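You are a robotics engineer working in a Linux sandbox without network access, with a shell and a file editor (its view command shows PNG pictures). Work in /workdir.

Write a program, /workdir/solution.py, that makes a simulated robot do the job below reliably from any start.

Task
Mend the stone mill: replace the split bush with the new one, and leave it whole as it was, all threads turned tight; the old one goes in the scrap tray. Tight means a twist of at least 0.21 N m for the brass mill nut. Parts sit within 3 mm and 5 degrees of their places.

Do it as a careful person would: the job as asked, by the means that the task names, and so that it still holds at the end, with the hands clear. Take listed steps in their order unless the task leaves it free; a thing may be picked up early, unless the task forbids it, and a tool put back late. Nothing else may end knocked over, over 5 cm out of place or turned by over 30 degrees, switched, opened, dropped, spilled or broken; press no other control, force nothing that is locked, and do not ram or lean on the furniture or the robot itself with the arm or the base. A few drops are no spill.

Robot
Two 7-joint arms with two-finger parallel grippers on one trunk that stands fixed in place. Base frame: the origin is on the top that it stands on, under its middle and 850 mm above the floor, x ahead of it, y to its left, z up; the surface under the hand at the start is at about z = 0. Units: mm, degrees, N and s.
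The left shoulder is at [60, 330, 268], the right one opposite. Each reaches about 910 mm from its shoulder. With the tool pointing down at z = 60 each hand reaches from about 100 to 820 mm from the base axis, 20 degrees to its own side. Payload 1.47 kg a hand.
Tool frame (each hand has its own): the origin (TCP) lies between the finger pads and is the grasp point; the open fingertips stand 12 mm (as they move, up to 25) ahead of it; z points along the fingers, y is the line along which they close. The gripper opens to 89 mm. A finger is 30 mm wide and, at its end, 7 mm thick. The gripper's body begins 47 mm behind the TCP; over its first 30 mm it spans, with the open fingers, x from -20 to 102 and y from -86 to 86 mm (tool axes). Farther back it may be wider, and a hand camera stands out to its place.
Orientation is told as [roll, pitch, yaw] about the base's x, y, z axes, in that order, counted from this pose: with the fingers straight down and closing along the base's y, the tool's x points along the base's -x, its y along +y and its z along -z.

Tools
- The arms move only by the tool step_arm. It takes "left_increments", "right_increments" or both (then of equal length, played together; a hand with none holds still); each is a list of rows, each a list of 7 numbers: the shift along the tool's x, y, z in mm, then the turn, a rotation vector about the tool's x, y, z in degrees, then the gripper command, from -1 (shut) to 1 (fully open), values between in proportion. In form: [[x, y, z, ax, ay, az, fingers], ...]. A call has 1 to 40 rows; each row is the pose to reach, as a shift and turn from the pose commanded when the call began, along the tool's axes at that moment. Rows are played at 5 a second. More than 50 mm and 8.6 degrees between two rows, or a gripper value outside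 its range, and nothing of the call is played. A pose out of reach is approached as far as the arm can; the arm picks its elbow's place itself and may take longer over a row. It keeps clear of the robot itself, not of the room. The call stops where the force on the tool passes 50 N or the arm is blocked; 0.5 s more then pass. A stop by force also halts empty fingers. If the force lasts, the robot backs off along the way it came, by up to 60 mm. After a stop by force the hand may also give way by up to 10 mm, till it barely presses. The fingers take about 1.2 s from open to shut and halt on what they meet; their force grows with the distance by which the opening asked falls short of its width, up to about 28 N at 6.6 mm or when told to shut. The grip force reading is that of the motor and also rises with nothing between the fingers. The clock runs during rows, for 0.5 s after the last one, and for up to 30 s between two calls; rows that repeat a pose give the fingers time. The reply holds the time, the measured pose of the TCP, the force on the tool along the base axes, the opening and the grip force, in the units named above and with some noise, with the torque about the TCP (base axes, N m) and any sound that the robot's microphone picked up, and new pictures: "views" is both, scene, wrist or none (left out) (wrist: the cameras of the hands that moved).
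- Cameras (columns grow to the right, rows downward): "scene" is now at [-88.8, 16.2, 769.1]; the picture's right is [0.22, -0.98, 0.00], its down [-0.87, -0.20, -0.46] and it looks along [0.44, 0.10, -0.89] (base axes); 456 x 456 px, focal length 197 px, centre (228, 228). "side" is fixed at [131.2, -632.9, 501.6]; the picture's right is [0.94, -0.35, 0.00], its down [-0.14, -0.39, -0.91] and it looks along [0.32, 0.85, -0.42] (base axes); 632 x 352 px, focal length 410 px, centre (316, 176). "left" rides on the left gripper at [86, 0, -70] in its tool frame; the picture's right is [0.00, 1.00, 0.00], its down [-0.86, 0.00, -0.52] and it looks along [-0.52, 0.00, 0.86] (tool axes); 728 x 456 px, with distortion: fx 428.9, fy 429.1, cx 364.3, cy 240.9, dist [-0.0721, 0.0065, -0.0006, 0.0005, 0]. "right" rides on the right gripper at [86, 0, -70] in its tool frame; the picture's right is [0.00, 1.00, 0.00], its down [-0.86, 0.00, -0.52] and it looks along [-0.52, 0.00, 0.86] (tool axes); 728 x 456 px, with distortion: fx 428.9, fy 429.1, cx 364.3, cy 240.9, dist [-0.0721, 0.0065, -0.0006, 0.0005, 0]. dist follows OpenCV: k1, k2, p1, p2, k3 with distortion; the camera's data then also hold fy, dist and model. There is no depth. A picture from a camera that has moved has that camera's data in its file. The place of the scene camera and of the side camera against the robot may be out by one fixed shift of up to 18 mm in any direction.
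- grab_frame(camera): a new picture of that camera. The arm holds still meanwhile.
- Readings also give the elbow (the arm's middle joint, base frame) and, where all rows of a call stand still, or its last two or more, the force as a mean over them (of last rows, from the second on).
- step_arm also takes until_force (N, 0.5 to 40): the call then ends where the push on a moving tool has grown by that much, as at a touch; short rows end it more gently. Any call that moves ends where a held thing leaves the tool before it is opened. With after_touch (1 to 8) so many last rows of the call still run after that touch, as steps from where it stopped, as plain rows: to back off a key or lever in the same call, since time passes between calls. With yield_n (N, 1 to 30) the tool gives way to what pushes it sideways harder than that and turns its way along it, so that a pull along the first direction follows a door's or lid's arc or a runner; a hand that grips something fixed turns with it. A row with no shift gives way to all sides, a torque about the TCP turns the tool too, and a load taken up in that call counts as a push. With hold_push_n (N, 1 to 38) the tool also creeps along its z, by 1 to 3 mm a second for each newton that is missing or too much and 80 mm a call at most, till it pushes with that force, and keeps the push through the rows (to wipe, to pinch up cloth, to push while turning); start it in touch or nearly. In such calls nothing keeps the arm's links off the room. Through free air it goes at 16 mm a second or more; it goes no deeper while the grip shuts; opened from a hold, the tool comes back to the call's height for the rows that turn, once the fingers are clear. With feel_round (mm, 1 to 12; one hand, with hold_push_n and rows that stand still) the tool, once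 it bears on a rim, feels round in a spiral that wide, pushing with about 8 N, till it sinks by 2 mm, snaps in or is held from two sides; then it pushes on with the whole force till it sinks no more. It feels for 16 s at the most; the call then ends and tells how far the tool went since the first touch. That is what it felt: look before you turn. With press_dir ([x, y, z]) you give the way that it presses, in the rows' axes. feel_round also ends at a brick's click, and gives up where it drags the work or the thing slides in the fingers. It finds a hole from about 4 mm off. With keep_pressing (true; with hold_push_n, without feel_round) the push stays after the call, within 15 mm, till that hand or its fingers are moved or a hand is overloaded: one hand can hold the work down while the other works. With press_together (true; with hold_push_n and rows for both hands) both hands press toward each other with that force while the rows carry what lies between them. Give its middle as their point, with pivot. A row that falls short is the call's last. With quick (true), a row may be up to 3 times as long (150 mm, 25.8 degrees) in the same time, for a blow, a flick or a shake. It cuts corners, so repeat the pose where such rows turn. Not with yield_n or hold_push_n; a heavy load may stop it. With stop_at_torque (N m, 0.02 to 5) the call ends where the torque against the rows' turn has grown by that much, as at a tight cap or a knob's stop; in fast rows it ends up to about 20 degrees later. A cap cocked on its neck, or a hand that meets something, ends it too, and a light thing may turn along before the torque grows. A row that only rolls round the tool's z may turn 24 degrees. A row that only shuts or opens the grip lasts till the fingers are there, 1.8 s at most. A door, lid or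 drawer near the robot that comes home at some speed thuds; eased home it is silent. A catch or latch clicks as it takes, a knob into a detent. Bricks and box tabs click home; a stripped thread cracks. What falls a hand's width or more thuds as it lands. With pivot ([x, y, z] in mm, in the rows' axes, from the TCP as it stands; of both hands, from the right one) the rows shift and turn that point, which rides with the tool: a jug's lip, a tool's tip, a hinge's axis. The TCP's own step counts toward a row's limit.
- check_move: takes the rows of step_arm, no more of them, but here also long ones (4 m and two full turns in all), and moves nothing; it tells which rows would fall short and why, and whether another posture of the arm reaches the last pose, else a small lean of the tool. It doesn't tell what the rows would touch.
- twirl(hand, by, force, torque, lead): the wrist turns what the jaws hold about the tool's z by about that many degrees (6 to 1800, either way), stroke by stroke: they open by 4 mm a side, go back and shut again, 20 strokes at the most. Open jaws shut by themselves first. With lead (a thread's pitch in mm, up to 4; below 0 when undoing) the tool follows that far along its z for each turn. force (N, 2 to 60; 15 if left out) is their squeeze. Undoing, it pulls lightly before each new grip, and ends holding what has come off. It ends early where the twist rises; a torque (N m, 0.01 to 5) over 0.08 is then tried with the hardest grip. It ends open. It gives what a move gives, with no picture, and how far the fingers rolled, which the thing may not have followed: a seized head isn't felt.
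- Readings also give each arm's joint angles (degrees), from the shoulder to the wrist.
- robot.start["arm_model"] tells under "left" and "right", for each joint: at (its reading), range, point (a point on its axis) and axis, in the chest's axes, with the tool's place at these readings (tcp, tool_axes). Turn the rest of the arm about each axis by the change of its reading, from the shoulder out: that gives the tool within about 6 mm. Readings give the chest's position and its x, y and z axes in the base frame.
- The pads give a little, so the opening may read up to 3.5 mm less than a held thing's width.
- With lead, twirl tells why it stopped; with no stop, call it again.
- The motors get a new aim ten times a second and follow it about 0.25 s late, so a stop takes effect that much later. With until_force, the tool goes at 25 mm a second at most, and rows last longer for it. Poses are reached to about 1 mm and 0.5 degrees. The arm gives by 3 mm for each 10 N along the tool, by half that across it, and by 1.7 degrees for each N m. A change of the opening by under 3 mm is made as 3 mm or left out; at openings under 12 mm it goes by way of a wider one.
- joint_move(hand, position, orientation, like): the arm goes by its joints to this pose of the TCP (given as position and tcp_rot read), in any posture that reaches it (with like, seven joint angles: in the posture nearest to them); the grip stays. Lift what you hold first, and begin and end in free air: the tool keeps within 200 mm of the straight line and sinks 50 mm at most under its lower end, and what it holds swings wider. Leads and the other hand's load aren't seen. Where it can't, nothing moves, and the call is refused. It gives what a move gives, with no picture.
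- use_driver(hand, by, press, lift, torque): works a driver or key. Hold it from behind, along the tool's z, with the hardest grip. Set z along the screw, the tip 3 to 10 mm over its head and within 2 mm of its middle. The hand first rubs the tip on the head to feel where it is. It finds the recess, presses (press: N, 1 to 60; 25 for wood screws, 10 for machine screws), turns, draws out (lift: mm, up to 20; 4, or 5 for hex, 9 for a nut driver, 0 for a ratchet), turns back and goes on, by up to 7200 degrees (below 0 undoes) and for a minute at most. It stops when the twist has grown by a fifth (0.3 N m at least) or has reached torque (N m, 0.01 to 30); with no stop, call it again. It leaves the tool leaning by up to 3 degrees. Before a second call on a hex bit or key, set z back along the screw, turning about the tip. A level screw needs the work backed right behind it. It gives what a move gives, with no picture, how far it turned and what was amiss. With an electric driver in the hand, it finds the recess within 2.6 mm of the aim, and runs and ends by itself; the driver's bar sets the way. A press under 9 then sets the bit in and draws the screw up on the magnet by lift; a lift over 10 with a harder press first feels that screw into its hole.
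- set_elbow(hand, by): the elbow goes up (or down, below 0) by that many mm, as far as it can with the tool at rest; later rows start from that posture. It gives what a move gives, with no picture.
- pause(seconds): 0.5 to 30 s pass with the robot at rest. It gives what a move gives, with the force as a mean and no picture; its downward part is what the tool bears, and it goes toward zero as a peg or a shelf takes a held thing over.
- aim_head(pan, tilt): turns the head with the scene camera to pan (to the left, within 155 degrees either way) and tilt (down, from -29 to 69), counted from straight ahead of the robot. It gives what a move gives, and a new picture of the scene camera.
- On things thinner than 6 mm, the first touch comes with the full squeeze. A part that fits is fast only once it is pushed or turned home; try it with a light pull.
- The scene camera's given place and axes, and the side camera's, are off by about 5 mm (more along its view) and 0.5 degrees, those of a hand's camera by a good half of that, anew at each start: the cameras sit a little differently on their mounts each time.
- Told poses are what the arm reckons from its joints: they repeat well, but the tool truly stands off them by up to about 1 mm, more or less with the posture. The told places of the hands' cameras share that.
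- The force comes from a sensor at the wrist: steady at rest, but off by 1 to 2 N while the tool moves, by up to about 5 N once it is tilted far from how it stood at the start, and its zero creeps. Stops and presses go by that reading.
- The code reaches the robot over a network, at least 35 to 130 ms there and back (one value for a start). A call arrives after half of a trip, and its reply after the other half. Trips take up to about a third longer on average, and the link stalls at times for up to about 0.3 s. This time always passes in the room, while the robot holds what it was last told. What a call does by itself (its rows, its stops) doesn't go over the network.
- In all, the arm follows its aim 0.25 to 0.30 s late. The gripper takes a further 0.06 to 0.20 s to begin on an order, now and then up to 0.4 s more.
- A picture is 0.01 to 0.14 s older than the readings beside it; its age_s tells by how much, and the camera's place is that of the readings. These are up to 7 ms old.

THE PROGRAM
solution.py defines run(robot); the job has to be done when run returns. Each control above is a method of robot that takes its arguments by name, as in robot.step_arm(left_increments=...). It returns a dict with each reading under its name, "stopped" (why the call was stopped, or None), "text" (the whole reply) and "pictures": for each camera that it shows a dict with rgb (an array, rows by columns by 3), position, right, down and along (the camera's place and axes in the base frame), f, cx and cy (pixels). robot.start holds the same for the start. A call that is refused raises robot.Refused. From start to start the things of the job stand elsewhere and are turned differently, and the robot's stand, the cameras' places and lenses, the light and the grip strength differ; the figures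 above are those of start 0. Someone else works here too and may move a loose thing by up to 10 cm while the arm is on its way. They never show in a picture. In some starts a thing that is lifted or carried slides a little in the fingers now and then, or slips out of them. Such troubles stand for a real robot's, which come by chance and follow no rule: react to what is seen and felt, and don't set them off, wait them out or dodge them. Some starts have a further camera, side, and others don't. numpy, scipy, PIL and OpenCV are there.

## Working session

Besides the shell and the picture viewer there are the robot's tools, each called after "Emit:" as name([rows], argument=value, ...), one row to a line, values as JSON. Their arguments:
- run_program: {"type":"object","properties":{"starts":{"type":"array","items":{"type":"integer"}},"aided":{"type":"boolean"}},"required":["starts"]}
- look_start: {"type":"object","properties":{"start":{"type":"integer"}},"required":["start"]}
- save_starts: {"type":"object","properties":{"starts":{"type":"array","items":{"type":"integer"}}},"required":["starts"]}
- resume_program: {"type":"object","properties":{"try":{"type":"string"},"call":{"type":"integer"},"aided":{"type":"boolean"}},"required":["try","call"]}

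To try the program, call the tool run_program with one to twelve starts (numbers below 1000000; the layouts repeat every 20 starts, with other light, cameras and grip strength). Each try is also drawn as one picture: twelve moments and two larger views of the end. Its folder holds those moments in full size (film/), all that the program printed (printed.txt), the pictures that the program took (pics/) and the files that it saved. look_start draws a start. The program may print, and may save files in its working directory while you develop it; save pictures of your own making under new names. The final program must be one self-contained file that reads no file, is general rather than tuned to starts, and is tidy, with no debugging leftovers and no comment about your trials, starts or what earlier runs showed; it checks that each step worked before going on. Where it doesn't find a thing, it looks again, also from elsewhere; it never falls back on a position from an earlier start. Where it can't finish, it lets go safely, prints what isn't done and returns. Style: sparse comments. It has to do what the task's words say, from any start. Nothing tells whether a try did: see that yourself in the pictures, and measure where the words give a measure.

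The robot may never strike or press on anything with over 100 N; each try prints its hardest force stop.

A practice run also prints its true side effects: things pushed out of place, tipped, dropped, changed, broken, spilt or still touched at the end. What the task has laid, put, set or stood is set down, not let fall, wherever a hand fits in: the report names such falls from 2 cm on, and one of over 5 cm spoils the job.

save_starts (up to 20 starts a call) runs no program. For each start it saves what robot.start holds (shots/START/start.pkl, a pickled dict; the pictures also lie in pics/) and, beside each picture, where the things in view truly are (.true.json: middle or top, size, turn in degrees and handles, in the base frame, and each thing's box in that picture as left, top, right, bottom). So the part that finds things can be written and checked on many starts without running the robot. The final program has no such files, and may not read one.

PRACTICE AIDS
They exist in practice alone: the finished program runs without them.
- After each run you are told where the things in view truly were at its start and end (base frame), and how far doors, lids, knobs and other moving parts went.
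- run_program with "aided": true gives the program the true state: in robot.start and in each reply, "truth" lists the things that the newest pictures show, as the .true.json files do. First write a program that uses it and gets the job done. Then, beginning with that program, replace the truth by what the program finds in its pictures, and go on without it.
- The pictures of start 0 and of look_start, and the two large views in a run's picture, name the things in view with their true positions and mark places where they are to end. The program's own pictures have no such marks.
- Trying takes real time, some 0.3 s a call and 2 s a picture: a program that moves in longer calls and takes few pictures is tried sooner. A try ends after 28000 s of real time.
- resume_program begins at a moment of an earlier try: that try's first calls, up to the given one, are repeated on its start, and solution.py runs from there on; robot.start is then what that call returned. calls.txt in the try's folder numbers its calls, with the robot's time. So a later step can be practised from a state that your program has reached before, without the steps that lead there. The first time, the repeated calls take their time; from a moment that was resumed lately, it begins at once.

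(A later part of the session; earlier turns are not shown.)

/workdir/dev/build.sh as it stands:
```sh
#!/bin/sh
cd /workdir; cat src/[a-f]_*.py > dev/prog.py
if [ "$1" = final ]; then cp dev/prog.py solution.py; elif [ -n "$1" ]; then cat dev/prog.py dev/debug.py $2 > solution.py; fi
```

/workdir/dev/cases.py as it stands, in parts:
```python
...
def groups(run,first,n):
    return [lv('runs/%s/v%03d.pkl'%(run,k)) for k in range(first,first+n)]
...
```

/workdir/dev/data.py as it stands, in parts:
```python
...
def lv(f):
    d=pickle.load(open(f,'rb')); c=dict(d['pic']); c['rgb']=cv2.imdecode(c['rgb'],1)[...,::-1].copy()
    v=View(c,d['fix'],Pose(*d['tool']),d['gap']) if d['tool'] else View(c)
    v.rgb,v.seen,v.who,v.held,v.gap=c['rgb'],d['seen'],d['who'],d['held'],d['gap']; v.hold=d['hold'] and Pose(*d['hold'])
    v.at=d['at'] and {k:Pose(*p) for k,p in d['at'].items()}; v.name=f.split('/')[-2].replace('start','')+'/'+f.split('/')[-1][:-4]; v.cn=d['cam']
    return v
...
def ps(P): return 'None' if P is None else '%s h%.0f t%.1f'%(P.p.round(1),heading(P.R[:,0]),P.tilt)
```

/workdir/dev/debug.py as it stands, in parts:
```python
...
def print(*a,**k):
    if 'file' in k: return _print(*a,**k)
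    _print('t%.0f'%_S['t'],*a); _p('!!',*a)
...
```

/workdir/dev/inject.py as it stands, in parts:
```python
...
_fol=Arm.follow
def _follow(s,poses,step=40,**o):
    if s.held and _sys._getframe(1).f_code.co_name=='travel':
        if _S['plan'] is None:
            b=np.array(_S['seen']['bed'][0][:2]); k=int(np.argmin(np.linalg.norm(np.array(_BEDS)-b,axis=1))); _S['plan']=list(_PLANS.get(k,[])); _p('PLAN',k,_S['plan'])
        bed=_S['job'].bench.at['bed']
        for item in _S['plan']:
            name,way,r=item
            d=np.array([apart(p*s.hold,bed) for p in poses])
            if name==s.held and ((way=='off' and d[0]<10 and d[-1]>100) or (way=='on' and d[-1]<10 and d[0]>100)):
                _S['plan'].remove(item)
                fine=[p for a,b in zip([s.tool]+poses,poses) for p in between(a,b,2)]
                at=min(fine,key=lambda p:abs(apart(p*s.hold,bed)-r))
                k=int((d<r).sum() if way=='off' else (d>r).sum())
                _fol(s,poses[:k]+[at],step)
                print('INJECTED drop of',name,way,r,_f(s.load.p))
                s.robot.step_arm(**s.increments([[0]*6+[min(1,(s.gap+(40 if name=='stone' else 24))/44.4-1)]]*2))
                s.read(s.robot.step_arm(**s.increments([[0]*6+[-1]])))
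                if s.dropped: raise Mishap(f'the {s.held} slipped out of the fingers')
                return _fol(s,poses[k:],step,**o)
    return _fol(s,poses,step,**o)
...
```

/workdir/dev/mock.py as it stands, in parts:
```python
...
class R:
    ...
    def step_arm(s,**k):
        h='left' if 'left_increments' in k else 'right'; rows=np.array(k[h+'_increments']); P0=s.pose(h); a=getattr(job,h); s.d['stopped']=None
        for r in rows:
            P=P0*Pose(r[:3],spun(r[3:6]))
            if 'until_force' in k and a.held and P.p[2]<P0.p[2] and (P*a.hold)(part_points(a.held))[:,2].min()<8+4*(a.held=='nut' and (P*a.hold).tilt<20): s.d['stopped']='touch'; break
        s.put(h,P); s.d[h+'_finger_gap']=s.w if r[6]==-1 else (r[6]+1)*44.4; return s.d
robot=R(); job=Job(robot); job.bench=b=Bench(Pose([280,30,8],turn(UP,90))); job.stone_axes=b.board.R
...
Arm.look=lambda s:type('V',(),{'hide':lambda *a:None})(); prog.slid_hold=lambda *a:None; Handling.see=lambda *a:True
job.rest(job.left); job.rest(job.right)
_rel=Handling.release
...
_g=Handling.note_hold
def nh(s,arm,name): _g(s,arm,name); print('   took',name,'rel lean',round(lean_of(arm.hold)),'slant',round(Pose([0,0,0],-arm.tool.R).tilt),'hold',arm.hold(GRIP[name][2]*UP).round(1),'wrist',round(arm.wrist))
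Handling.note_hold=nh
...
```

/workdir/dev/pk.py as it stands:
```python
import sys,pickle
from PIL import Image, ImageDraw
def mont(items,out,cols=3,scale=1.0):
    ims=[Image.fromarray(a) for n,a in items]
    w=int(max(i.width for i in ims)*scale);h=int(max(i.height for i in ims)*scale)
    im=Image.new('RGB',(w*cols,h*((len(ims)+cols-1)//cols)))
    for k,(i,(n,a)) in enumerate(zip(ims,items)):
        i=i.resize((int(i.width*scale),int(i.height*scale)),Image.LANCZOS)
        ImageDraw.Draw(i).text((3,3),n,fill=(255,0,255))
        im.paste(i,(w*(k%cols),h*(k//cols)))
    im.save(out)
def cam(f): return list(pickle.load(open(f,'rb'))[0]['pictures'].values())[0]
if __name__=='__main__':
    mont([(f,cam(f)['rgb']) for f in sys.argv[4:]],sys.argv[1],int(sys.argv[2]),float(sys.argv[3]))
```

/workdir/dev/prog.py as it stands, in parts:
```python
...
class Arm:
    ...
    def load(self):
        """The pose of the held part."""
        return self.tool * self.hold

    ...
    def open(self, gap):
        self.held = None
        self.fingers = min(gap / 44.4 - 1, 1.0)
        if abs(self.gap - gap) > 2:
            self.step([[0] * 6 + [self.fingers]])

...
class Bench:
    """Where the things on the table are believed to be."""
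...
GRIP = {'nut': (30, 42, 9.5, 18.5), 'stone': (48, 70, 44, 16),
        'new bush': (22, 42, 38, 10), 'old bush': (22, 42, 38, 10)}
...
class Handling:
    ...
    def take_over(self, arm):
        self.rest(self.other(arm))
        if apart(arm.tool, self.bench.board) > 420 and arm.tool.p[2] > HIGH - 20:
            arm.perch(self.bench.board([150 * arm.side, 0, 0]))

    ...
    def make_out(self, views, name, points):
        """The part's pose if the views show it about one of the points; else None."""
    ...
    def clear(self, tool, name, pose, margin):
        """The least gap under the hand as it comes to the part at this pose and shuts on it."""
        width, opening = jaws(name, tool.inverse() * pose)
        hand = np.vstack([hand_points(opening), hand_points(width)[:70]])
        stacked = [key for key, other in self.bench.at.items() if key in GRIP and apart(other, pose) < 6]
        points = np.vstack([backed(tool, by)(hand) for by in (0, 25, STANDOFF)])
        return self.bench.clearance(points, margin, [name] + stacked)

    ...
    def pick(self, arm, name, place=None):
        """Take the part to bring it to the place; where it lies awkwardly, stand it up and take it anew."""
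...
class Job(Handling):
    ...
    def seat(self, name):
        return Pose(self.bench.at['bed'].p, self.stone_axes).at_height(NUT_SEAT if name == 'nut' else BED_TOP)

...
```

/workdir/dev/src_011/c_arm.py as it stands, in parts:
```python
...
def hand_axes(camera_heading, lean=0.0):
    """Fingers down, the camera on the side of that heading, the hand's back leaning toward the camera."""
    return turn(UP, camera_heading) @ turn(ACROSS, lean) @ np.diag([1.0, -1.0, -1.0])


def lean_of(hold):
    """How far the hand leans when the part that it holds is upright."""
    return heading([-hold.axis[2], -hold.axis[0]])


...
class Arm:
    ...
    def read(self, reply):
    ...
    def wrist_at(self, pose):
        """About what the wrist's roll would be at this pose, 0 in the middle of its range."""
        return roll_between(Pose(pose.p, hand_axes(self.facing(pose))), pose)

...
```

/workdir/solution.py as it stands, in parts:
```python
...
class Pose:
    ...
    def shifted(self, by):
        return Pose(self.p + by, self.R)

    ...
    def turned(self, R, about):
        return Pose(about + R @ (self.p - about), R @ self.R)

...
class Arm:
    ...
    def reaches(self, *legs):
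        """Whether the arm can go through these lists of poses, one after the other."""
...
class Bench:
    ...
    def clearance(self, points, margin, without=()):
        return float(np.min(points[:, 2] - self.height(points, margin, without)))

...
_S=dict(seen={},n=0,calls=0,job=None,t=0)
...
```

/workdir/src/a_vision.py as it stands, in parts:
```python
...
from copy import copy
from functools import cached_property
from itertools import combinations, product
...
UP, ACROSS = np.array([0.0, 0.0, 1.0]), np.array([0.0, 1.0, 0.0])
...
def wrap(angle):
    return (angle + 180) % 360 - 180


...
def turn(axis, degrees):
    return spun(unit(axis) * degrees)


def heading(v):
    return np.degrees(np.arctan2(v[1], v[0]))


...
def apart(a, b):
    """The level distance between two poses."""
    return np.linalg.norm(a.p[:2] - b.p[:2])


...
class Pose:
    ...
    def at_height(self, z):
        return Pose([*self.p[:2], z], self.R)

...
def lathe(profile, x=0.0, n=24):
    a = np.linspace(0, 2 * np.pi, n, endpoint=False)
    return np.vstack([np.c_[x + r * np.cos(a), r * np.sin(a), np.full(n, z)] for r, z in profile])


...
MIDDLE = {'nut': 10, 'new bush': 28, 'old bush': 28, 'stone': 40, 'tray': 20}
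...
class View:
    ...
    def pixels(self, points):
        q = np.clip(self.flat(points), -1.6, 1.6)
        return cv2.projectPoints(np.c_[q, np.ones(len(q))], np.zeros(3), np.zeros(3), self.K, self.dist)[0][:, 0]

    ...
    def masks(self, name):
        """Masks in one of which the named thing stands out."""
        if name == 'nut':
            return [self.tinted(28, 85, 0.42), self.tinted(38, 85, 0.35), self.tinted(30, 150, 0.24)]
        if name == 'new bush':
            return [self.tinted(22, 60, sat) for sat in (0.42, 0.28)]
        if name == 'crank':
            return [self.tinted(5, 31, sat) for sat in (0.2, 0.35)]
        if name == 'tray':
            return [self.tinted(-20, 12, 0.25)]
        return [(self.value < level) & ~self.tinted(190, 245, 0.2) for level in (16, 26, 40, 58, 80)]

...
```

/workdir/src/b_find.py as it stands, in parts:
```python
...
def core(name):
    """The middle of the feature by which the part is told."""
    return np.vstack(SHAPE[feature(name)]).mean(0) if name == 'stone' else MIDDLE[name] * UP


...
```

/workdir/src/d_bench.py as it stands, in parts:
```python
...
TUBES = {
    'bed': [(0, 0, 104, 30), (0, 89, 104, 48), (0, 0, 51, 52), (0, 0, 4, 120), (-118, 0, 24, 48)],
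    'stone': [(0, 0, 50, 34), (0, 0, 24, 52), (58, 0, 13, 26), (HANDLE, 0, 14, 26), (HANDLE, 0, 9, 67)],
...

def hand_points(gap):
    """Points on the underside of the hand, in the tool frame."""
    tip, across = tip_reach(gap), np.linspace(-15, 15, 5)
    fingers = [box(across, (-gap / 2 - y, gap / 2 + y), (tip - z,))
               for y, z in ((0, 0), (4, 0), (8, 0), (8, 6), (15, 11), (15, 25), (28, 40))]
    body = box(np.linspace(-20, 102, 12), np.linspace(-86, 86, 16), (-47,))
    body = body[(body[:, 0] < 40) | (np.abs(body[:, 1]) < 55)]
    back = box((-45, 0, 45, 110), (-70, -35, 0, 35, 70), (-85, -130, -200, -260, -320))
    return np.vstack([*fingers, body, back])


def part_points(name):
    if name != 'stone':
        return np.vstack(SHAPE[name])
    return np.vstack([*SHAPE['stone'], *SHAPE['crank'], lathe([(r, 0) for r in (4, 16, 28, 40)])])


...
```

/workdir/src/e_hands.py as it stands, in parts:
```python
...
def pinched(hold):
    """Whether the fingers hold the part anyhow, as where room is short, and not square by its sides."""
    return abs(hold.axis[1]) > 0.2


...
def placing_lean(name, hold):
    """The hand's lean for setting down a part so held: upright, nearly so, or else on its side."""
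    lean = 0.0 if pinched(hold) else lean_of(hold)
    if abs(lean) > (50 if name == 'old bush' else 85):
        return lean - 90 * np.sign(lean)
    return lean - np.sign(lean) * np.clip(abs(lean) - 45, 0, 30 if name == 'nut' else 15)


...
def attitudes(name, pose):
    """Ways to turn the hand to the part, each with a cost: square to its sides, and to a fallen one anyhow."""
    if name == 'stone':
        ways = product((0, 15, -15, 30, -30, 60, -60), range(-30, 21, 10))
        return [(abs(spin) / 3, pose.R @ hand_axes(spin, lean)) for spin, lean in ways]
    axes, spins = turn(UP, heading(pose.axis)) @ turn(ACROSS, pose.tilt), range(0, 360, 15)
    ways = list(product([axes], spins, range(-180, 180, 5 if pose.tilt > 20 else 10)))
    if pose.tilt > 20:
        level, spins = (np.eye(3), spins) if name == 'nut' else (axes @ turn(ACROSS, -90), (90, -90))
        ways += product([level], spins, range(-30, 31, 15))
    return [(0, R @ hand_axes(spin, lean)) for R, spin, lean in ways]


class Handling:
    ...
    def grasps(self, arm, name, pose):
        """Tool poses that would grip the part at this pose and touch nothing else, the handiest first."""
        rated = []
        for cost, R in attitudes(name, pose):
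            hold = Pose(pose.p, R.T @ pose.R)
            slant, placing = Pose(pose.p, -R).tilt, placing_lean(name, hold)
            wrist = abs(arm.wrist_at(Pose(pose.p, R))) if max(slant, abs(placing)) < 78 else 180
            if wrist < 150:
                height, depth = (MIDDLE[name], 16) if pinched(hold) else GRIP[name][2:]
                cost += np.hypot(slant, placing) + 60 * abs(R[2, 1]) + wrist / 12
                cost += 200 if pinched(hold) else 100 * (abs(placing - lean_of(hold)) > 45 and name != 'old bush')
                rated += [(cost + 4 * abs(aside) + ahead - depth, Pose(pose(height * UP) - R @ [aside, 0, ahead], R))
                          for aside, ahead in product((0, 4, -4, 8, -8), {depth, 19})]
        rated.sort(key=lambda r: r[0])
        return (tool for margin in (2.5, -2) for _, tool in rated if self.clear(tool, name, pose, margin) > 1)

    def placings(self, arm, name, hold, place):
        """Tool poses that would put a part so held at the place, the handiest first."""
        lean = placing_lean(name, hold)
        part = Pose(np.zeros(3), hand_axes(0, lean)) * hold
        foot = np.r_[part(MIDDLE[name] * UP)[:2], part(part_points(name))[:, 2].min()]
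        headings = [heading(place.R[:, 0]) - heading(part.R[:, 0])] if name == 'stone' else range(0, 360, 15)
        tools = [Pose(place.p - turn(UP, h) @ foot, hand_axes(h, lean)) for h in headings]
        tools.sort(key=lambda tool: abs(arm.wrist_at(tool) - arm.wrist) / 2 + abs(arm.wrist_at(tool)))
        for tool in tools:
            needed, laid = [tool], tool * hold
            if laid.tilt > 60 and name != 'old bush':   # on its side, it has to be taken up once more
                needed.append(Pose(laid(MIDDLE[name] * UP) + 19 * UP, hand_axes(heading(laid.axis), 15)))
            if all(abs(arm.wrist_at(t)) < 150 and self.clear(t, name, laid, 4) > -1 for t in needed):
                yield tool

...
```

```bash
cd /workdir && sed -i 's/^job.rest(job.left); job.rest(job.right)/Handling.search=lambda s,a,n:s.mislaid.discard(n)\njob.rest(job.left); job.rest(job.right)/' dev/mock.py && sed -i "s/print('   took',name,'rel lean'/print('   took',name,'PINCH'*int(pinched(arm.hold)),'rel lean'/; s/arm.hold(GRIP\[name\]\[2\]\*UP).round(1),'wrist'/arm.hold(MIDDLE[name]*UP).round(1),'wrist'/" dev/mock.py && sed -i "s/s.d\[h+'_finger_gap'\]=s.w if r\[6\]==-1/s.d[h+'_finger_gap']=(s.w if s.w>25 or (r[6]==-1 and s.d[h+'_finger_gap'] in (22,42)) or abs(s.d[h+'_finger_gap']-42)<1 else 56) if r[6]==-1/" dev/mock.py && cat > dev/mock2.py <<'E'
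import cases as C
from mock import *
import time
real=[('011_start21','nut',38,2),('011_start26','nut',36,2),('011_start31','nut',18,3),('011_start29','nut',37,3),('011_start20','nut',18,2),('011_start24','new bush',33,3),('011_start24','new bush',40,3),('011_start20','new bush',30,2),('011_start24','old bush',24,2)]
for c in real:
    vs=C.groups(c[0],c[2],c[3]); name=c[1]; t=vs[-1].seen[name.split()[0]]
    st=pickle.load(open(sorted(C.glob.glob('runs/%s/state*.pkl'%c[0]))[-1],'rb'))
    job.bench=b=Bench(Pose(*st['bench'][1]['board'][1:])); b.at=dict(vs[-1].at); job.stone_axes=b.board.R; job.mislaid={name}
    pose=job.make_out(vs,name,[np.array(t[0],float)]); b.at[name]=pose; job.mislaid.clear()
    print(c,'found',C.ps(pose),'r %.0f'%apart(Pose(pose(core(name))),b.at['bed']),'axis vs radial %.0f'%wrap(heading(pose.axis)-heading(pose(core(name))-b.at['bed'].p)),'true',t[0],t[2])
    for arm in (job.right,job.left):
        keep=dict(b.at); robot.w=GRIP[name][0]; t0=time.time(); robot.n=0
        try:
            job.take_over(arm); place=b.at['tray'].at_height(12) if name=='old bush' else job.seat(name)
            job.pick(arm,name,place); print('   OK',arm.hand)
        except Mishap as e: print('   MISHAP',e)
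        print('   %.1f s, %d checks'%(time.time()-t0,robot.n)); arm.open(60); b.at=keep; job.mislaid.clear()
E
time python3 dev/mock.py; time python3 dev/mock2.py
```

```text
new bush [200. 300.   8.] 0
   took new bush  rel lean 0 slant 0 hold [ 0.  0. 20.] wrist 3
   final tilt 0 lean 0
   0.9 s, 3 checks
new bush [256. 216.  25.] 96
   took new bush  rel lean -75 slant 21 hold [-9.7 -0.  21.6] wrist -38
   put new bush [286. 196.   8.] tilt 0 lean 60
   took new bush  rel lean 0 slant 0 hold [-0.  0. 20.] wrist 0
   final tilt 0 lean 0
   2.0 s, 6 checks
new bush [246. 190.  25.] 96
   took new bush  rel lean -75 slant 21 hold [-9.7  0.  21.6] wrist 86
   put new bush [286. 196.   8.] tilt 0 lean 60
   took new bush  rel lean 0 slant 0 hold [ 0.  0. 20.] wrist -2
   final tilt 0 lean 0
   2.2 s, 7 checks
new bush [276.  92.  55.] 96
   MISHAP the left hand cannot get at the new bush
   17.7 s, 0 checks
old bush [ 200. -157.   25.] 96
   took old bush  rel lean -95 slant 1 hold [-10.   -0.   18.1] wrist -42
   final tilt 90 lean 5
   1.0 s, 3 checks
nut [ 197. -140.   23.] 90
   took nut  rel lean -95 slant 5 hold [ 0.5  0.  18.5] wrist -49
   put nut [ 208. -119.   24.] tilt 90 lean 5
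   took nut  rel lean -90 slant 0 hold [ 0.5  0.  18.5] wrist -49
   put nut [ 208. -119.   24.] tilt 90 lean 0
   took nut  rel lean -90 slant 0 hold [ 0.5 -0.  18.5] wrist -49
   put nut [ 208. -119.   23.] tilt 90 lean 0
   took nut  rel lean -90 slant 0 hold [ 0.5  0.  18.5] wrist -49
   put nut [ 208. -119.   24.] tilt 90 lean 0
   took nut  rel lean -95 slant 5 hold [ 0.5 -0.  18.5] wrist -53
   put nut [ 208. -119.   24.] tilt 90 lean 5
   MISHAP the nut does not stand up
   21.4 s, 44 checks
nut [ 195. -130.   29.] 180
   took nut  rel lean -165 slant 15 hold [ 0.1  0.  19. ] wrist 44
   put nut [ 196. -112.   23.] tilt 90 lean 75
   took nut  rel lean -95 slant 5 hold [ 0.5 -0.  18.5] wrist 46
   put nut [ 196. -112.   23.] tilt 90 lean 5
   took nut  rel lean -95 slant 5 hold [ 0.5  0.  18.5] wrist 46
   put nut [ 196. -112.   23.] tilt 90 lean 5
   took nut  rel lean -95 slant 5 hold [ 0.5  0.  18.5] wrist 46
   put nut [ 196. -112.   23.] tilt 90 lean 5
   took nut  rel lean -95 slant 5 hold [ 0.5  0.  18.5] wrist 46
   put nut [ 196. -112.   23.] tilt 90 lean 5
   MISHAP the nut does not stand up
   27.4 s, 48 checks
nut [280. -40.  38.] 0
   took nut  rel lean 0 slant 0 hold [ 4.  0. 18.] wrist 143
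   final tilt 0 lean 0
   6.7 s, 3 checks
nut [270. -40.  53.] 90
   took nut PINCH rel lean 45 slant 0 hold [ 0.  0. 19.] wrist -37
   put nut [ 347. -100.   24.] tilt 90 lean 0
   took nut  rel lean -95 slant 5 hold [ 0.5 -0.  19. ] wrist 116
   put nut [ 347. -100.   24.] tilt 90 lean 5
   took nut  rel lean -95 slant 5 hold [ 0.5  0.  19. ] wrist 116
   put nut [ 347. -100.   24.] tilt 90 lean 5
   took nut  rel lean -95 slant 5 hold [ 0.5  0.  19. ] wrist 116
   put nut [ 347. -100.   24.] tilt 90 lean 5
   took nut  rel lean -90 slant 0 hold [ 0.5  0.  18.5] wrist 112
   put nut [ 347. -100.   24.] tilt 90 lean 0
   MISHAP the nut does not stand up
   37.8 s, 61 checks
('011_start21', 'nut', 38, 2) found [228.9   4.3  49.9] h74 t81.4 r 78 axis vs radial -143 true [227.0, 13.0, 52.0] 85
   MISHAP the right hand cannot get at the nut
   36.1 s, 0 checks
   MISHAP the left hand cannot get at the nut
   29.1 s, 0 checks
('011_start26', 'nut', 36, 2) found [274.8  22.5  50.7] h110 t80.3 r 74 axis vs radial -106 true [267.0, 28.0, 52.0] 84
   took nut PINCH rel lean -60 slant 0 hold [-4. -0. 19.] wrist -15
   put nut [214. -17.  22.] tilt 80 lean 0
   took nut PINCH rel lean 13 slant 0 hold [ 0.  0. 19.] wrist 63
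   put nut [347. -25.  22.] tilt 80 lean 0
   took nut  rel lean -85 slant 5 hold [-3.5 -0.  19. ] wrist 125
   put nut [209. -30.   8.] tilt 0 lean 55
   took nut  rel lean 0 slant 0 hold [ 0.  0. 18.] wrist -140
   OK right
   30.5 s, 27 checks
   took nut PINCH rel lean 60 slant 0 hold [ 4.  0. 19.] wrist 50
   put nut [221. -20.  22.] tilt 80 lean 0
   took nut  rel lean 10 slant 70 hold [-8.1  0.  18. ] wrist -137
   put nut [214. -27.   8.] tilt 0 lean 10
   took nut  rel lean 0 slant 0 hold [ 0.  0. 18.] wrist 67
   OK left
   25.5 s, 32 checks
('011_start31', 'nut', 18, 3) found [209.9  43.1  55.8] h62 t95.8 r 67 axis vs radial 104 true [204.0, 34.0, 52.0] 84
   took nut PINCH rel lean 127 slant 15 hold [ 0.  0. 16.] wrist -58
   put nut [199. 139.  26.] tilt 99 lean 0
   took nut  rel lean 95 slant 4 hold [-0.5 -0.  18.5] wrist 64
   put nut [291. 215.  23.] tilt 90 lean 5
   took nut  rel lean 95 slant 5 hold [-0.5 -0.  18.5] wrist 36
   put nut [299. 215.  23.] tilt 90 lean 5
   took nut  rel lean 95 slant 5 hold [-0.5  0.  18.5] wrist 35
   put nut [307. 215.  23.] tilt 90 lean 5
   took nut  rel lean 95 slant 5 hold [-0.5  0.  18.5] wrist 35
   put nut [307. 215.  23.] tilt 90 lean 5
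   MISHAP the nut does not stand up
   36.2 s, 74 checks
   took nut PINCH rel lean -142 slant 30 hold [ 0. -0. 16.] wrist -32
   put nut [251. 147.  26.] tilt 102 lean 0
   took nut  rel lean -95 slant 7 hold [ 0.5  0.  18.5] wrist -46
   put nut [254. 142.  23.] tilt 90 lean 5
   took nut  rel lean -90 slant 0 hold [ 0.5  0.  18.5] wrist -87
   put nut [252. 144.  23.] tilt 90 lean 0
   took nut  rel lean -100 slant 10 hold [ 0.5  0.  18.6] wrist -83
   put nut [254. 142.  23.] tilt 90 lean 10
   took nut  rel lean -95 slant 5 hold [ 0.5  0.  18.5] wrist -92
   put nut [254. 142.  23.] tilt 90 lean 5
   MISHAP the nut does not stand up
   41.8 s, 55 checks
('011_start29', 'nut', 37, 3) found [291.7 161.6  57.3] h160 t129.1 r 62 axis vs radial -178 true [295.0, 156.0, 53.0] 125
   MISHAP the right hand cannot get at the nut
   42.0 s, 0 checks
   MISHAP the left hand cannot get at the nut
   28.9 s, 0 checks
('011_start20', 'nut', 18, 2) found [313.4 136.8  97.1] h150 t39.7 r 38 axis vs radial 16 true [308.0, 141.0, 106.0] 38
   took nut  rel lean -24 slant 15 hold [-3.8 -0.  18. ] wrist -65
   put nut [262. 254.   8.] tilt 0 lean 24
   took nut  rel lean 0 slant 0 hold [ 0.  0. 18.] wrist -6
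   OK right
   5.0 s, 7 checks
   took nut  rel lean 24 slant 15 hold [ 3.8  0.  18. ] wrist 10
   put nut [351. 272.   8.] tilt 0 lean 24
   took nut  rel lean 0 slant 0 hold [-0. -0. 18.] wrist -55
   OK left
   4.0 s, 6 checks
('011_start24', 'new bush', 33, 3) found [229.6  99.5  24.7] h-133 t96.7 r 140 axis vs radial 25 true [211.0, 121.0, 21.0] 96
   took new bush  rel lean -85 slant 12 hold [-18.    0.   19.9] wrist -51
   put new bush [161. 124.   8.] tilt 0 lean 70
   took new bush  rel lean 0 slant 0 hold [-0. -0. 20.] wrist 0
   OK right
   11.0 s, 5 checks
   took new bush  rel lean 35 slant 62 hold [-2.3  0.  27.2] wrist -100
   put new bush [168. 127.   8.] tilt 0 lean 35
   took new bush  rel lean 0 slant 0 hold [ 0.  0. 20.] wrist 5
   OK left
   10.2 s, 6 checks
('011_start24', 'new bush', 40, 3) found [229.3  98.5  23.9] h32 t97.8 r 139 axis vs radial 25 true [211.0, 121.0, 21.0] 96
   took new bush  rel lean 35 slant 63 hold [-2.3  0.  27.2] wrist 142
   put new bush [168. 127.   8.] tilt 0 lean 35
   took new bush  rel lean 0 slant 0 hold [-0.  0. 20.] wrist 6
   OK right
   17.6 s, 5 checks
   took new bush  rel lean 35 slant 63 hold [-2.3  0.  27.2] wrist -104
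   put new bush [168. 127.   8.] tilt 0 lean 35
   took new bush  rel lean 0 slant 0 hold [ 0.  0. 20.] wrist -3
   OK left
   15.3 s, 5 checks
('011_start20', 'new bush', 30, 2) found [326.8 178.6  53.6] h72 t78.3 r 75 axis vs radial -62 true [353.0, 185.0, 60.0] 77
   took new bush PINCH rel lean -69 slant 12 hold [-4. -0. 16.] wrist -38
   put new bush [232.  -1.  25.] tilt 90 lean 0
   took new bush  rel lean -80 slant 10 hold [-5.8  0.  20.7] wrist 80
   put new bush [253. -21.   8.] tilt 0 lean 65
   took new bush  rel lean 0 slant 0 hold [ 0.  0. 20.] wrist 3
   OK right
   14.9 s, 9 checks
   took new bush PINCH rel lean 61 slant 12 hold [-4. -0. 16.] wrist -136
   put new bush [304. 402.  25.] tilt 90 lean 0
   took new bush  rel lean 60 slant 30 hold [ 8.7 -0.  24. ] wrist -125
   put new bush [304. 376.   8.] tilt 0 lean 45
   took new bush  rel lean 0 slant 0 hold [ 0. -0. 20.] wrist 1
   OK left
   11.6 s, 8 checks
('011_start24', 'old bush', 24, 2) found [248.5 -43.   60. ] h-1 t0.0 r 29 axis vs radial -137 true [248.0, -42.0, 88.0] 0
   took old bush  rel lean 0 slant 0 hold [ 0.  0. 20.] wrist -5
   OK right
   1.4 s, 2 checks
   took old bush  rel lean 0 slant 0 hold [-0.  0. 20.] wrist -5
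   OK left
   1.4 s, 2 checks
real	1m57.647s
user	1m57.760s
sys	0m0.048s

real	6m21.725s
user	6m22.762s
sys	0m0.196s
```

```bash
cd /workdir && python3 - <<'E'
def sub(f,a,b,n=1):
    s=open(f).read(); assert s.count(a)==n,(f,a,s.count(a)); open(f,'w').write(s.replace(a,b))
A,B,C,D,H,J=['src/'+x for x in('a_vision.py','b_find.py','c_arm.py','d_bench.py','e_hands.py','f_job.py')]
sub(A,"from functools import cached_property","from functools import cache, cached_property")
sub(D,"def hand_points(gap):","@cache\ndef hand_points(gap):")
sub(D,"def part_points(name):","@cache\ndef part_points(name):")
sub(H,'''    if abs(lean) > (50 if name == 'old bush' else 85):
        return lean - 90 * np.sign(lean)
    return lean - np.sign(lean) * np.clip(abs(lean) - 45, 0, 30 if name == 'nut' else 15)
''','''    if name == 'nut':
        left = np.clip(abs(lean) - 45, 0, 92)
    elif abs(lean) > (50 if name == 'old bush' else 85):
        left = 90
    else:
        left = np.clip(abs(lean) - 45, 0, 15)
    return lean - np.sign(lean) * left
''')
sub(H,"cost += 200 if pinched(hold) else 100 * (abs(placing - lean_of(hold)) > 45 and name != 'old bush')",
      "cost += 200 if pinched(hold) else abs(placing - lean_of(hold)) * (name != 'old bush')")
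sub(H,'''        part = Pose(np.zeros(3), hand_axes(0, lean)) * hold
        foot = np.r_[part(MIDDLE[name] * UP)[:2], part(part_points(name))[:, 2].min()]
''','''        hand = Pose(np.zeros(3), hand_axes(0, lean))
        part = hand * hold
        lowest = part(part_points(name))[:, 2].min()
        foot = np.r_[part(MIDDLE[name] * UP)[:2], np.clip(hand(hand_points(30))[:, 2].min(), lowest - 7, lowest)]
''')
E
dev/build.sh; cat > dev/m3.py <<'E'
import cases as C
from mock import *
c=('011_start21','nut',38,2)
vs=C.groups(c[0],c[2],c[3]); name=c[1]; t=vs[-1].seen[name.split()[0]]
st=pickle.load(open(sorted(C.glob.glob('runs/%s/state*.pkl'%c[0]))[-1],'rb'))
job.bench=b=Bench(Pose(*st['bench'][1]['board'][1:])); b.at=dict(vs[-1].at); job.stone_axes=b.board.R; job.mislaid={name}
pose=job.make_out(vs,name,[np.array(t[0],float)]); b.at[name]=pose
for k,p in b.at.items(): print(k,C.ps(p))
print(pose(core(name)), heading(pose(core(name))-b.at['bed'].p))
res=[]
for h,lean,aside in product(range(0,360,15),(-15,0,15),(-8,-4,0,4,8)):
    R=hand_axes(h,lean); tool=Pose(pose(10*UP)-R@[aside,0,19],R)
    res.append((job.clear(tool,name,pose,-2),job.clear(tool,name,pose,2.5),h,lean,aside,job.right.wrist_at(tool),job.left.wrist_at(tool)))
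for r in sorted(res)[::-1][:12]: print(np.round(r,1))
print([ (j['range']) for j in robot.start['arm_model']['right']['joints']] if 'joints' in robot.start['arm_model']['right'] else robot.start['arm_model']['right'])
E
python3 dev/m3.py
```

```text
bed [250.8  87.6   8. ] h86 t0.0
stone [250.8  87.6  60. ] h87 t0.0
nut [228.9   4.3  49.9] h74 t81.4
old bush [250.8  87.6  60. ] h86 t0.0
new bush [187.1 360.5   8. ] h3 t0.0
tray [ 237.3 -154.7    8. ] h176 t0.0
[225.7987113   13.71773742  51.38120439] -108.7027805472325
[ -5.2 -11.9 255.   15.    8.  167.   36.3]
[  -5.2  -11.9   75.   -15.    -8.   -13.  -143.7]
[ -7.1  -9.1 255.  -15.   -4.  170.9  51.6]
[ -7.2  -8.2 255.  -15.    0.  171.   52.2]
[ -7.3  -9.2 255.  -15.    4.  171.1  52.8]
[ -7.3 -29.9 255.  -15.    8.  171.2  53.3]
[ -8.   -8.  255.  -15.   -8.  170.9  51.1]
[  -8.   -10.   240.   -15.    -8.  -176.4   67.7]
[  -8.1   -9.1  240.   -15.    -4.  -176.4   68.3]
[  -8.2  -10.1  240.   -15.     0.  -176.4   68.9]
[  -8.2  -23.1  240.   -15.     4.  -176.5   69.6]
[  -8.3  -29.9  240.   -15.     8.  -176.5   70.2]
{'at': [27.01, 4.36, 9.86, 91.07, -0.74, 84.63, -143.08], 'range': [[-175.0, 175.0], [-116.0, 118.0], [-175.0, 175.0], [-3.0, 181.0], [-175.0, 175.0], [-95.0, 178.0], [-175.0, 175.0]], 'point': [[60.0, -330.0, 0.0], [60.0, -330.0, 0.0], [79.8, -319.9, 292.2], [121.7, -288.4, 288.3], [400.8, -80.1, 333.4], [400.8, -80.1, 333.4], [461.5, -34.4, 236.4]], 'axis': [[0.0, 0.0, 1.0], [-0.4542, 0.8909, 0.0], [0.0677, 0.0345, 0.9971], [-0.5996, 0.8002, 0.013], [0.796, 0.598, -0.0935], [-0.6006, 0.7996, 0.0001], [-0.0001, 0.0001, -1.0]], 'slides': [False, False, False, False, False, False, False], 'tcp': [461.5, -34.4, 86.6], 'tool_axes': [[-1.0, 0.0002, 0.0001], [0.0002, 1.0, 0.0001], [-0.0001, 0.0001, -1.0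]]}
```

```bash
cd /workdir && cat > dev/z3.py <<'E'
from data import *
ims=[]
for f in ('runs/011_start24/v024.pkl','runs/011_start21/v039.pkl'):
    v=lv(f); bed=v.at['bed']; im=cv2.resize(v.rgb,None,fx=2,fy=2,interpolation=cv2.INTER_CUBIC)
    for r,z,col in ((92.7,55.6,(255,0,0)),(92.7,38,(0,255,0)),(89,38,(255,255,0)),(51,38,(0,255,255))):
        for p in v.pixels(lathe([(r,z)],n=60)+[*bed.p[:2],0]): cv2.circle(im,tuple(int(round(x*2+.5)) for x in p),1,col,-1)
    c=(v.pixels(bed.at_height(45).p)[0]*2).astype(int); im=cv2.copyMakeBorder(im,400,400,400,400,0)
    ims.append(im[c[1]+400-350:c[1]+400+350,c[0]+400-380:c[0]+400+380])
cv2.imwrite('v1.png',np.hstack(ims)[...,::-1])
E
python3 dev/z3.py
```

```text
(no output)
```

View /workdir/v1.png

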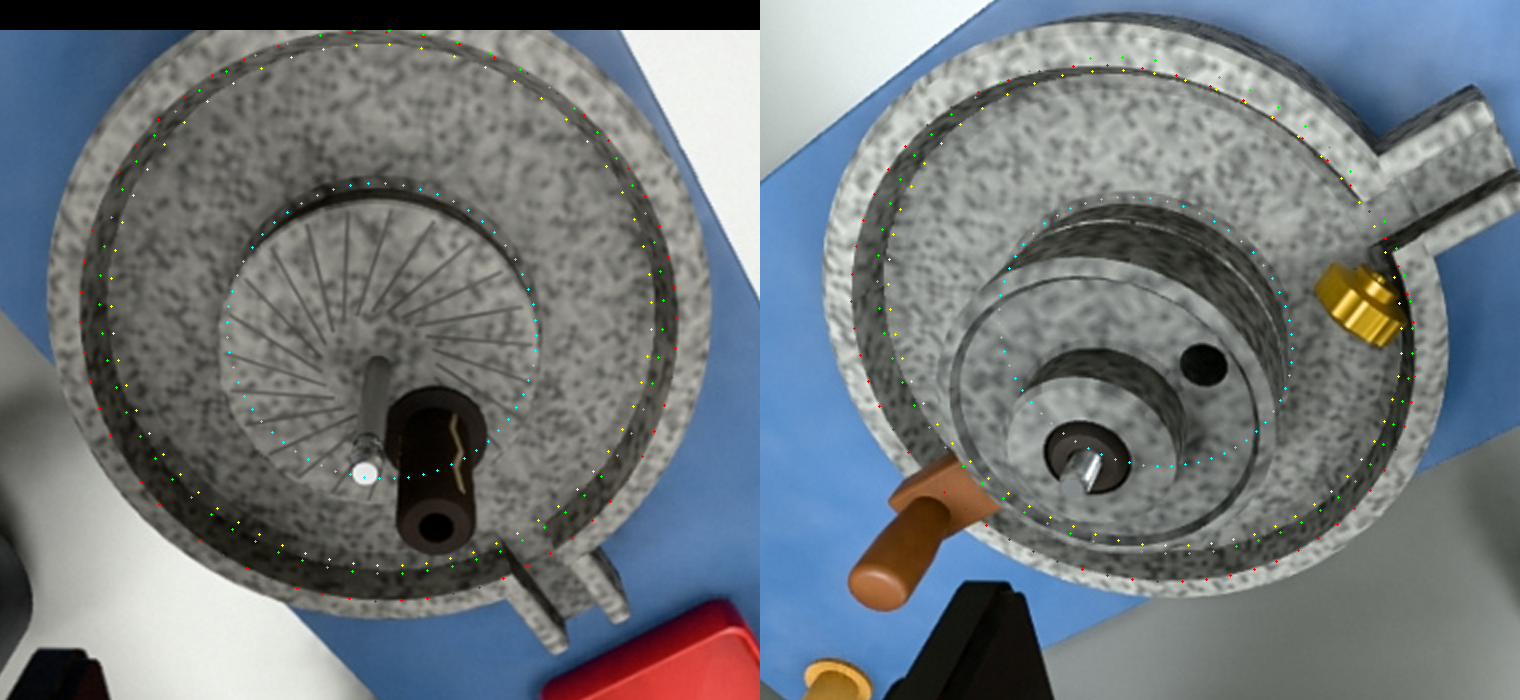

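```bash
cd /workdir && python3 - <<'E'
def sub(f,a,b,n=1):
    s=open(f).read(); assert s.count(a)==n,(f,a,s.count(a)); open(f,'w').write(s.replace(a,b))
A,B,C,D,H,J=['src/'+x for x in('a_vision.py','b_find.py','c_arm.py','d_bench.py','e_hands.py','f_job.py')]
sub(D,"(0, 89, 104, 48)","(0, 91, 104, 48)")
sub(H,"level, spins = (np.eye(3), spins) if name == 'nut' else (axes @ turn(ACROSS, -90), (90, -90))",
      "level, spins = (np.eye(3), range(0, 360, 6)) if name == 'nut' else (axes @ turn(ACROSS, -90), (90, -90))")
sub(H,"""    axes, spins = turn(UP, heading(pose.axis)) @ turn(ACROSS, pose.tilt), range(0, 360, 15)
    ways = list(product([axes], spins, range(-180, 180, 5 if pose.tilt > 20 else 10)))""","""    axes = turn(UP, heading(pose.axis)) @ turn(ACROSS, pose.tilt)
    ways = list(product([axes], range(0, 360, 15), range(-180, 180, 5 if pose.tilt > 20 else 10)))""")
E
dev/build.sh; (time python3 dev/mock.py) > /tmp/m1.txt 2>&1 & (time python3 dev/mock2.py) > /tmp/m2.txt 2>&1; wait; cat /tmp/m1.txt /tmp/m2.txt
```

```text
new bush [200. 300.   8.] 0
   took new bush  rel lean 0 slant 0 hold [ 0.  0. 20.] wrist 3
   final tilt 0 lean 0
   1.3 s, 3 checks
new bush [256. 216.  25.] 96
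   took new bush  rel lean -75 slant 21 hold [-9.7 -0.  21.6] wrist -38
   put new bush [286. 196.   8.] tilt 0 lean 60
   took new bush  rel lean 0 slant 0 hold [-0.  0. 20.] wrist 0
   final tilt 0 lean 0
   3.3 s, 6 checks
new bush [246. 190.  25.] 96
   took new bush  rel lean 75 slant 21 hold [ 9.7  0.  21.6] wrist -94
   put new bush [221. 190.   8.] tilt 0 lean 60
   took new bush  rel lean 0 slant 0 hold [-0.  0. 20.] wrist -5
   final tilt 0 lean 0
   3.2 s, 6 checks
new bush [276.  92.  55.] 96
   MISHAP the left hand cannot get at the new bush
   11.5 s, 0 checks
old bush [ 200. -157.   25.] 96
   took old bush  rel lean -95 slant 1 hold [-10.   -0.   18.1] wrist -42
   final tilt 90 lean 5
   1.1 s, 3 checks
nut [ 197. -140.   23.] 90
   took nut  rel lean -75 slant 15 hold [ 0.5 -0.  18.4] wrist -40
   put nut [ 203. -114.    8.] tilt 0 lean 45
   took nut  rel lean 0 slant 0 hold [ 0. -0. 18.] wrist -1
   final tilt 0 lean 0
   3.6 s, 6 checks
nut [ 195. -130.   29.] 180
   took nut  rel lean -165 slant 15 hold [ 0.1  0.  19. ] wrist 44
   put nut [ 196. -112.   24.] tilt 92 lean 73
   took nut  rel lean -75 slant 17 hold [ 0.5  0.  18.9] wrist 32
   put nut [ 203. -114.    8.] tilt 0 lean 45
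   took nut  rel lean 0 slant 0 hold [-0. -0. 18.] wrist -4
   final tilt 0 lean 0
   8.1 s, 10 checks
nut [280. -40.  38.] 0
   took nut  rel lean 0 slant 0 hold [ 0.  0. 18.] wrist 143
   final tilt 0 lean 0
   4.4 s, 3 checks
nut [270. -40.  53.] 90
   took nut PINCH rel lean -90 slant 0 hold [-0. -0. 19.] wrist -31
   put nut [ 346. -100.   24.] tilt 90 lean 0
   took nut  rel lean 55 slant 35 hold [-0.4  0.  18.2] wrist -100
   put nut [ 204. -109.    8.] tilt 0 lean 45
   took nut  rel lean 0 slant 0 hold [-0.  0. 18.] wrist -6
   final tilt 0 lean 0
   15.8 s, 9 checks

real	0m52.937s
user	0m52.423s
sys	0m0.092s
('011_start21', 'nut', 38, 2) found [228.9   4.3  49.8] h74 t81.5 r 78 axis vs radial -143 true [227.0, 13.0, 52.0] 85
   took nut PINCH rel lean -78 slant 0 hold [-8.  0. 19.] wrist -2
   put nut [185. -35.  23.] tilt 81 lean 0
   took nut  rel lean -40 slant 41 hold [ 0.3  0.  18.1] wrist -87
   put nut [175. -37.   8.] tilt 0 lean 40
   took nut  rel lean 0 slant 0 hold [ 0. -0. 18.] wrist -135
   OK right
   20.9 s, 9 checks
   took nut PINCH rel lean 79 slant 0 hold [ 8. -0. 16.] wrist 47
   put nut [184. -33.  23.] tilt 81 lean 0
   took nut  rel lean -40 slant 41 hold [ 0.3  0.  18.1] wrist 60
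   put nut [175. -37.   8.] tilt 0 lean 40
   took nut  rel lean 0 slant 0 hold [-0.  0. 18.] wrist 52
   OK left
   14.9 s, 8 checks
('011_start26', 'nut', 36, 2) found [274.8  22.5  50.7] h108 t80.5 r 74 axis vs radial -106 true [267.0, 28.0, 52.0] 84
   took nut PINCH rel lean -56 slant 0 hold [-4. -0. 19.] wrist -12
   put nut [349. -24.  22.] tilt 80 lean 0
   took nut  rel lean 40 slant 40 hold [-0.3  0.  18.1] wrist -70
   put nut [214. -27.   8.] tilt 0 lean 40
   took nut  rel lean 0 slant 0 hold [ 0. -0. 18.] wrist -146
   OK right
   18.0 s, 8 checks
   took nut PINCH rel lean 64 slant 0 hold [ 4.  0. 19.] wrist 47
   put nut [221. -21.  22.] tilt 80 lean 0
   took nut  rel lean -40 slant 40 hold [ 0.3  0.  18.1] wrist 51
   put nut [214. -27.   8.] tilt 0 lean 40
   took nut  rel lean 0 slant 0 hold [ 0.  0. 18.] wrist 57
   OK left
   15.3 s, 8 checks
('011_start31', 'nut', 18, 3) found [209.9  43.1  55.8] h62 t95.8 r 67 axis vs radial 104 true [204.0, 34.0, 52.0] 84
   took nut PINCH rel lean 131 slant 15 hold [ 0.  0. 16.] wrist -60
   put nut [199. 138.  26.] tilt 99 lean 0
   took nut  rel lean 50 slant 49 hold [-0.4 -0.  18.7] wrist 91
   put nut [188. 137.   8.] tilt 0 lean 45
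   took nut  rel lean 0 slant 0 hold [ 0.  0. 18.] wrist 2
   OK right
   14.3 s, 8 checks
   took nut PINCH rel lean 150 slant 15 hold [-0.  0. 19.] wrist 145
   put nut [254. 141.  25.] tilt 97 lean 0
   took nut  rel lean 50 slant 47 hold [-0.4 -0.  18.7] wrist 127
   put nut [188. 136.   8.] tilt 0 lean 45
   took nut  rel lean 0 slant 0 hold [ 0.  0. 18.] wrist 50
   OK left
   16.4 s, 8 checks
('011_start29', 'nut', 37, 3) found [291.7 161.6  57.3] h160 t129.1 r 62 axis vs radial -178 true [295.0, 156.0, 53.0] 125
   MISHAP the right hand cannot get at the nut
   33.2 s, 0 checks
   MISHAP the left hand cannot get at the nut
   24.3 s, 0 checks
('011_start20', 'nut', 18, 2) found [313.4 136.8  97.1] h150 t39.7 r 38 axis vs radial 16 true [308.0, 141.0, 106.0] 38
   took nut  rel lean -38 slant 0 hold [ 0.3 -0.  18.1] wrist -70
   put nut [262. 254.   8.] tilt 0 lean 38
   took nut  rel lean 0 slant 0 hold [ 0.  0. 18.] wrist -1
   OK right
   3.6 s, 5 checks
   took nut  rel lean 38 slant 0 hold [-0.3  0.  18.1] wrist 11
   put nut [351. 272.   8.] tilt 0 lean 38
   took nut  rel lean 0 slant 0 hold [-0. -0. 18.] wrist -53
   OK left
   3.5 s, 5 checks
('011_start24', 'new bush', 33, 3) found [229.6  99.5  24.7] h-133 t96.7 r 140 axis vs radial 25 true [211.0, 121.0, 21.0] 96
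   took new bush  rel lean 35 slant 62 hold [-2.3 -0.  27.2] wrist 142
   put new bush [168. 127.   8.] tilt 0 lean 35
   took new bush  rel lean 0 slant 0 hold [-0. -0. 20.] wrist -2
   OK right
   7.7 s, 5 checks
   took new bush  rel lean 35 slant 62 hold [-2.3  0.  27.2] wrist -100
   put new bush [168. 127.   8.] tilt 0 lean 35
   took new bush  rel lean 0 slant 0 hold [ 0.  0. 20.] wrist 5
   OK left
   6.9 s, 5 checks
('011_start24', 'new bush', 40, 3) found [229.3  98.5  23.9] h32 t97.8 r 139 axis vs radial 25 true [211.0, 121.0, 21.0] 96
   took new bush  rel lean 35 slant 63 hold [-2.3  0.  27.2] wrist 142
   put new bush [168. 127.   8.] tilt 0 lean 35
   took new bush  rel lean 0 slant 0 hold [-0.  0. 20.] wrist 6
   OK right
   7.7 s, 5 checks
   took new bush  rel lean 35 slant 63 hold [-2.3  0.  27.2] wrist -104
   put new bush [168. 127.   8.] tilt 0 lean 35
   took new bush  rel lean 0 slant 0 hold [ 0.  0. 20.] wrist -3
   OK left
   7.0 s, 5 checks
('011_start20', 'new bush', 30, 2) found [326.8 178.6  53.6] h72 t78.3 r 75 axis vs radial -62 true [353.0, 185.0, 60.0] 77
   took new bush PINCH rel lean -69 slant 12 hold [-4. -0. 16.] wrist -38
   put new bush [232.  -1.  25.] tilt 90 lean 0
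   took new bush  rel lean 90 slant 0 hold [10. -0. 19.] wrist -93
   put new bush [256.  13.  25.] tilt 90 lean 0
   took new bush  rel lean 50 slant 40 hold [ 7.7 -0.  25.4] wrist -59
   put new bush [254. -13.   8.] tilt 0 lean 45
   took new bush  rel lean 0 slant 0 hold [ 0. -0. 20.] wrist -7
   OK right
   14.1 s, 11 checks
   took new bush PINCH rel lean 61 slant 12 hold [-4. -0. 16.] wrist -136
   put new bush [304. 402.  25.] tilt 90 lean 0
   took new bush  rel lean 45 slant 45 hold [ 7.1 -0.  26.1] wrist -133
   put new bush [311. 375.   8.] tilt 0 lean 45
   took new bush  rel lean 0 slant 0 hold [-0.  0. 20.] wrist 0
   OK left
   9.1 s, 8 checks
('011_start24', 'old bush', 24, 2) found [248.5 -43.   60. ] h-1 t0.0 r 29 axis vs radial -137 true [248.0, -42.0, 88.0] 0
   took old bush  rel lean 0 slant 0 hold [ 0.  0. 20.] wrist -5
   OK right
   1.2 s, 2 checks
   took old bush  rel lean 0 slant 0 hold [-0.  0. 20.] wrist -5
   OK left
   1.2 s, 2 checks

real	3m54.531s
user	3m55.026s
sys	0m0.216s
```

```bash
cd /workdir && python3 - <<'E'
s=open('dev/inject.py').read()
s=s.replace("name,way,r=item\n","name,way,r,lean=(*item,0)[:4]\n")
s=s.replace("""                print('INJECTED""","""                if lean:
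                    up=s.tool.shifted(35*UP); _fol(s,[up],step)
                    for sg in (1,-1):
                        g=up.turned(turn(up.R[:,1],sg*lean),(up*s.hold).p)
                        if _S['job'].bench.clearance(g(hand_points(50)),10,[name])>5 and s.reaches([g]): _fol(s,[g],step); break
                print('INJECTED""")
open('dev/inject.py','w').write(s)
open('dev/plan2.py','w').write('''
_PLANS={0:[('nut','off',75),('new bush','on',70)],1:[('nut','off',70),('old bush','off',70)],2:[('nut','off',135,75)],3:[('nut','on',70)],
4:[('old bush','off',70),('new bush','on',108)],5:[('nut','on',135,80)],6:[('new bush','on',30),('nut','on',80)],7:[('new bush','on',170,60),('nut','on',60)],
8:[('nut','off',60),('new bush','on',50)],9:[('old bush','off',90),('nut','on',12)],10:[('nut','off',130,60),('new bush','on',78)],11:[('nut','off',18),('stone','on',70)]}
''')
E
dev/build.sh dbg "dev/inject.py dev/plan2.py"; python3 -c "import ast;ast.parse(open('solution.py').read())"; rm -rf dev/src_012; cp -r src dev/src_012
```

```text
(no output)
```

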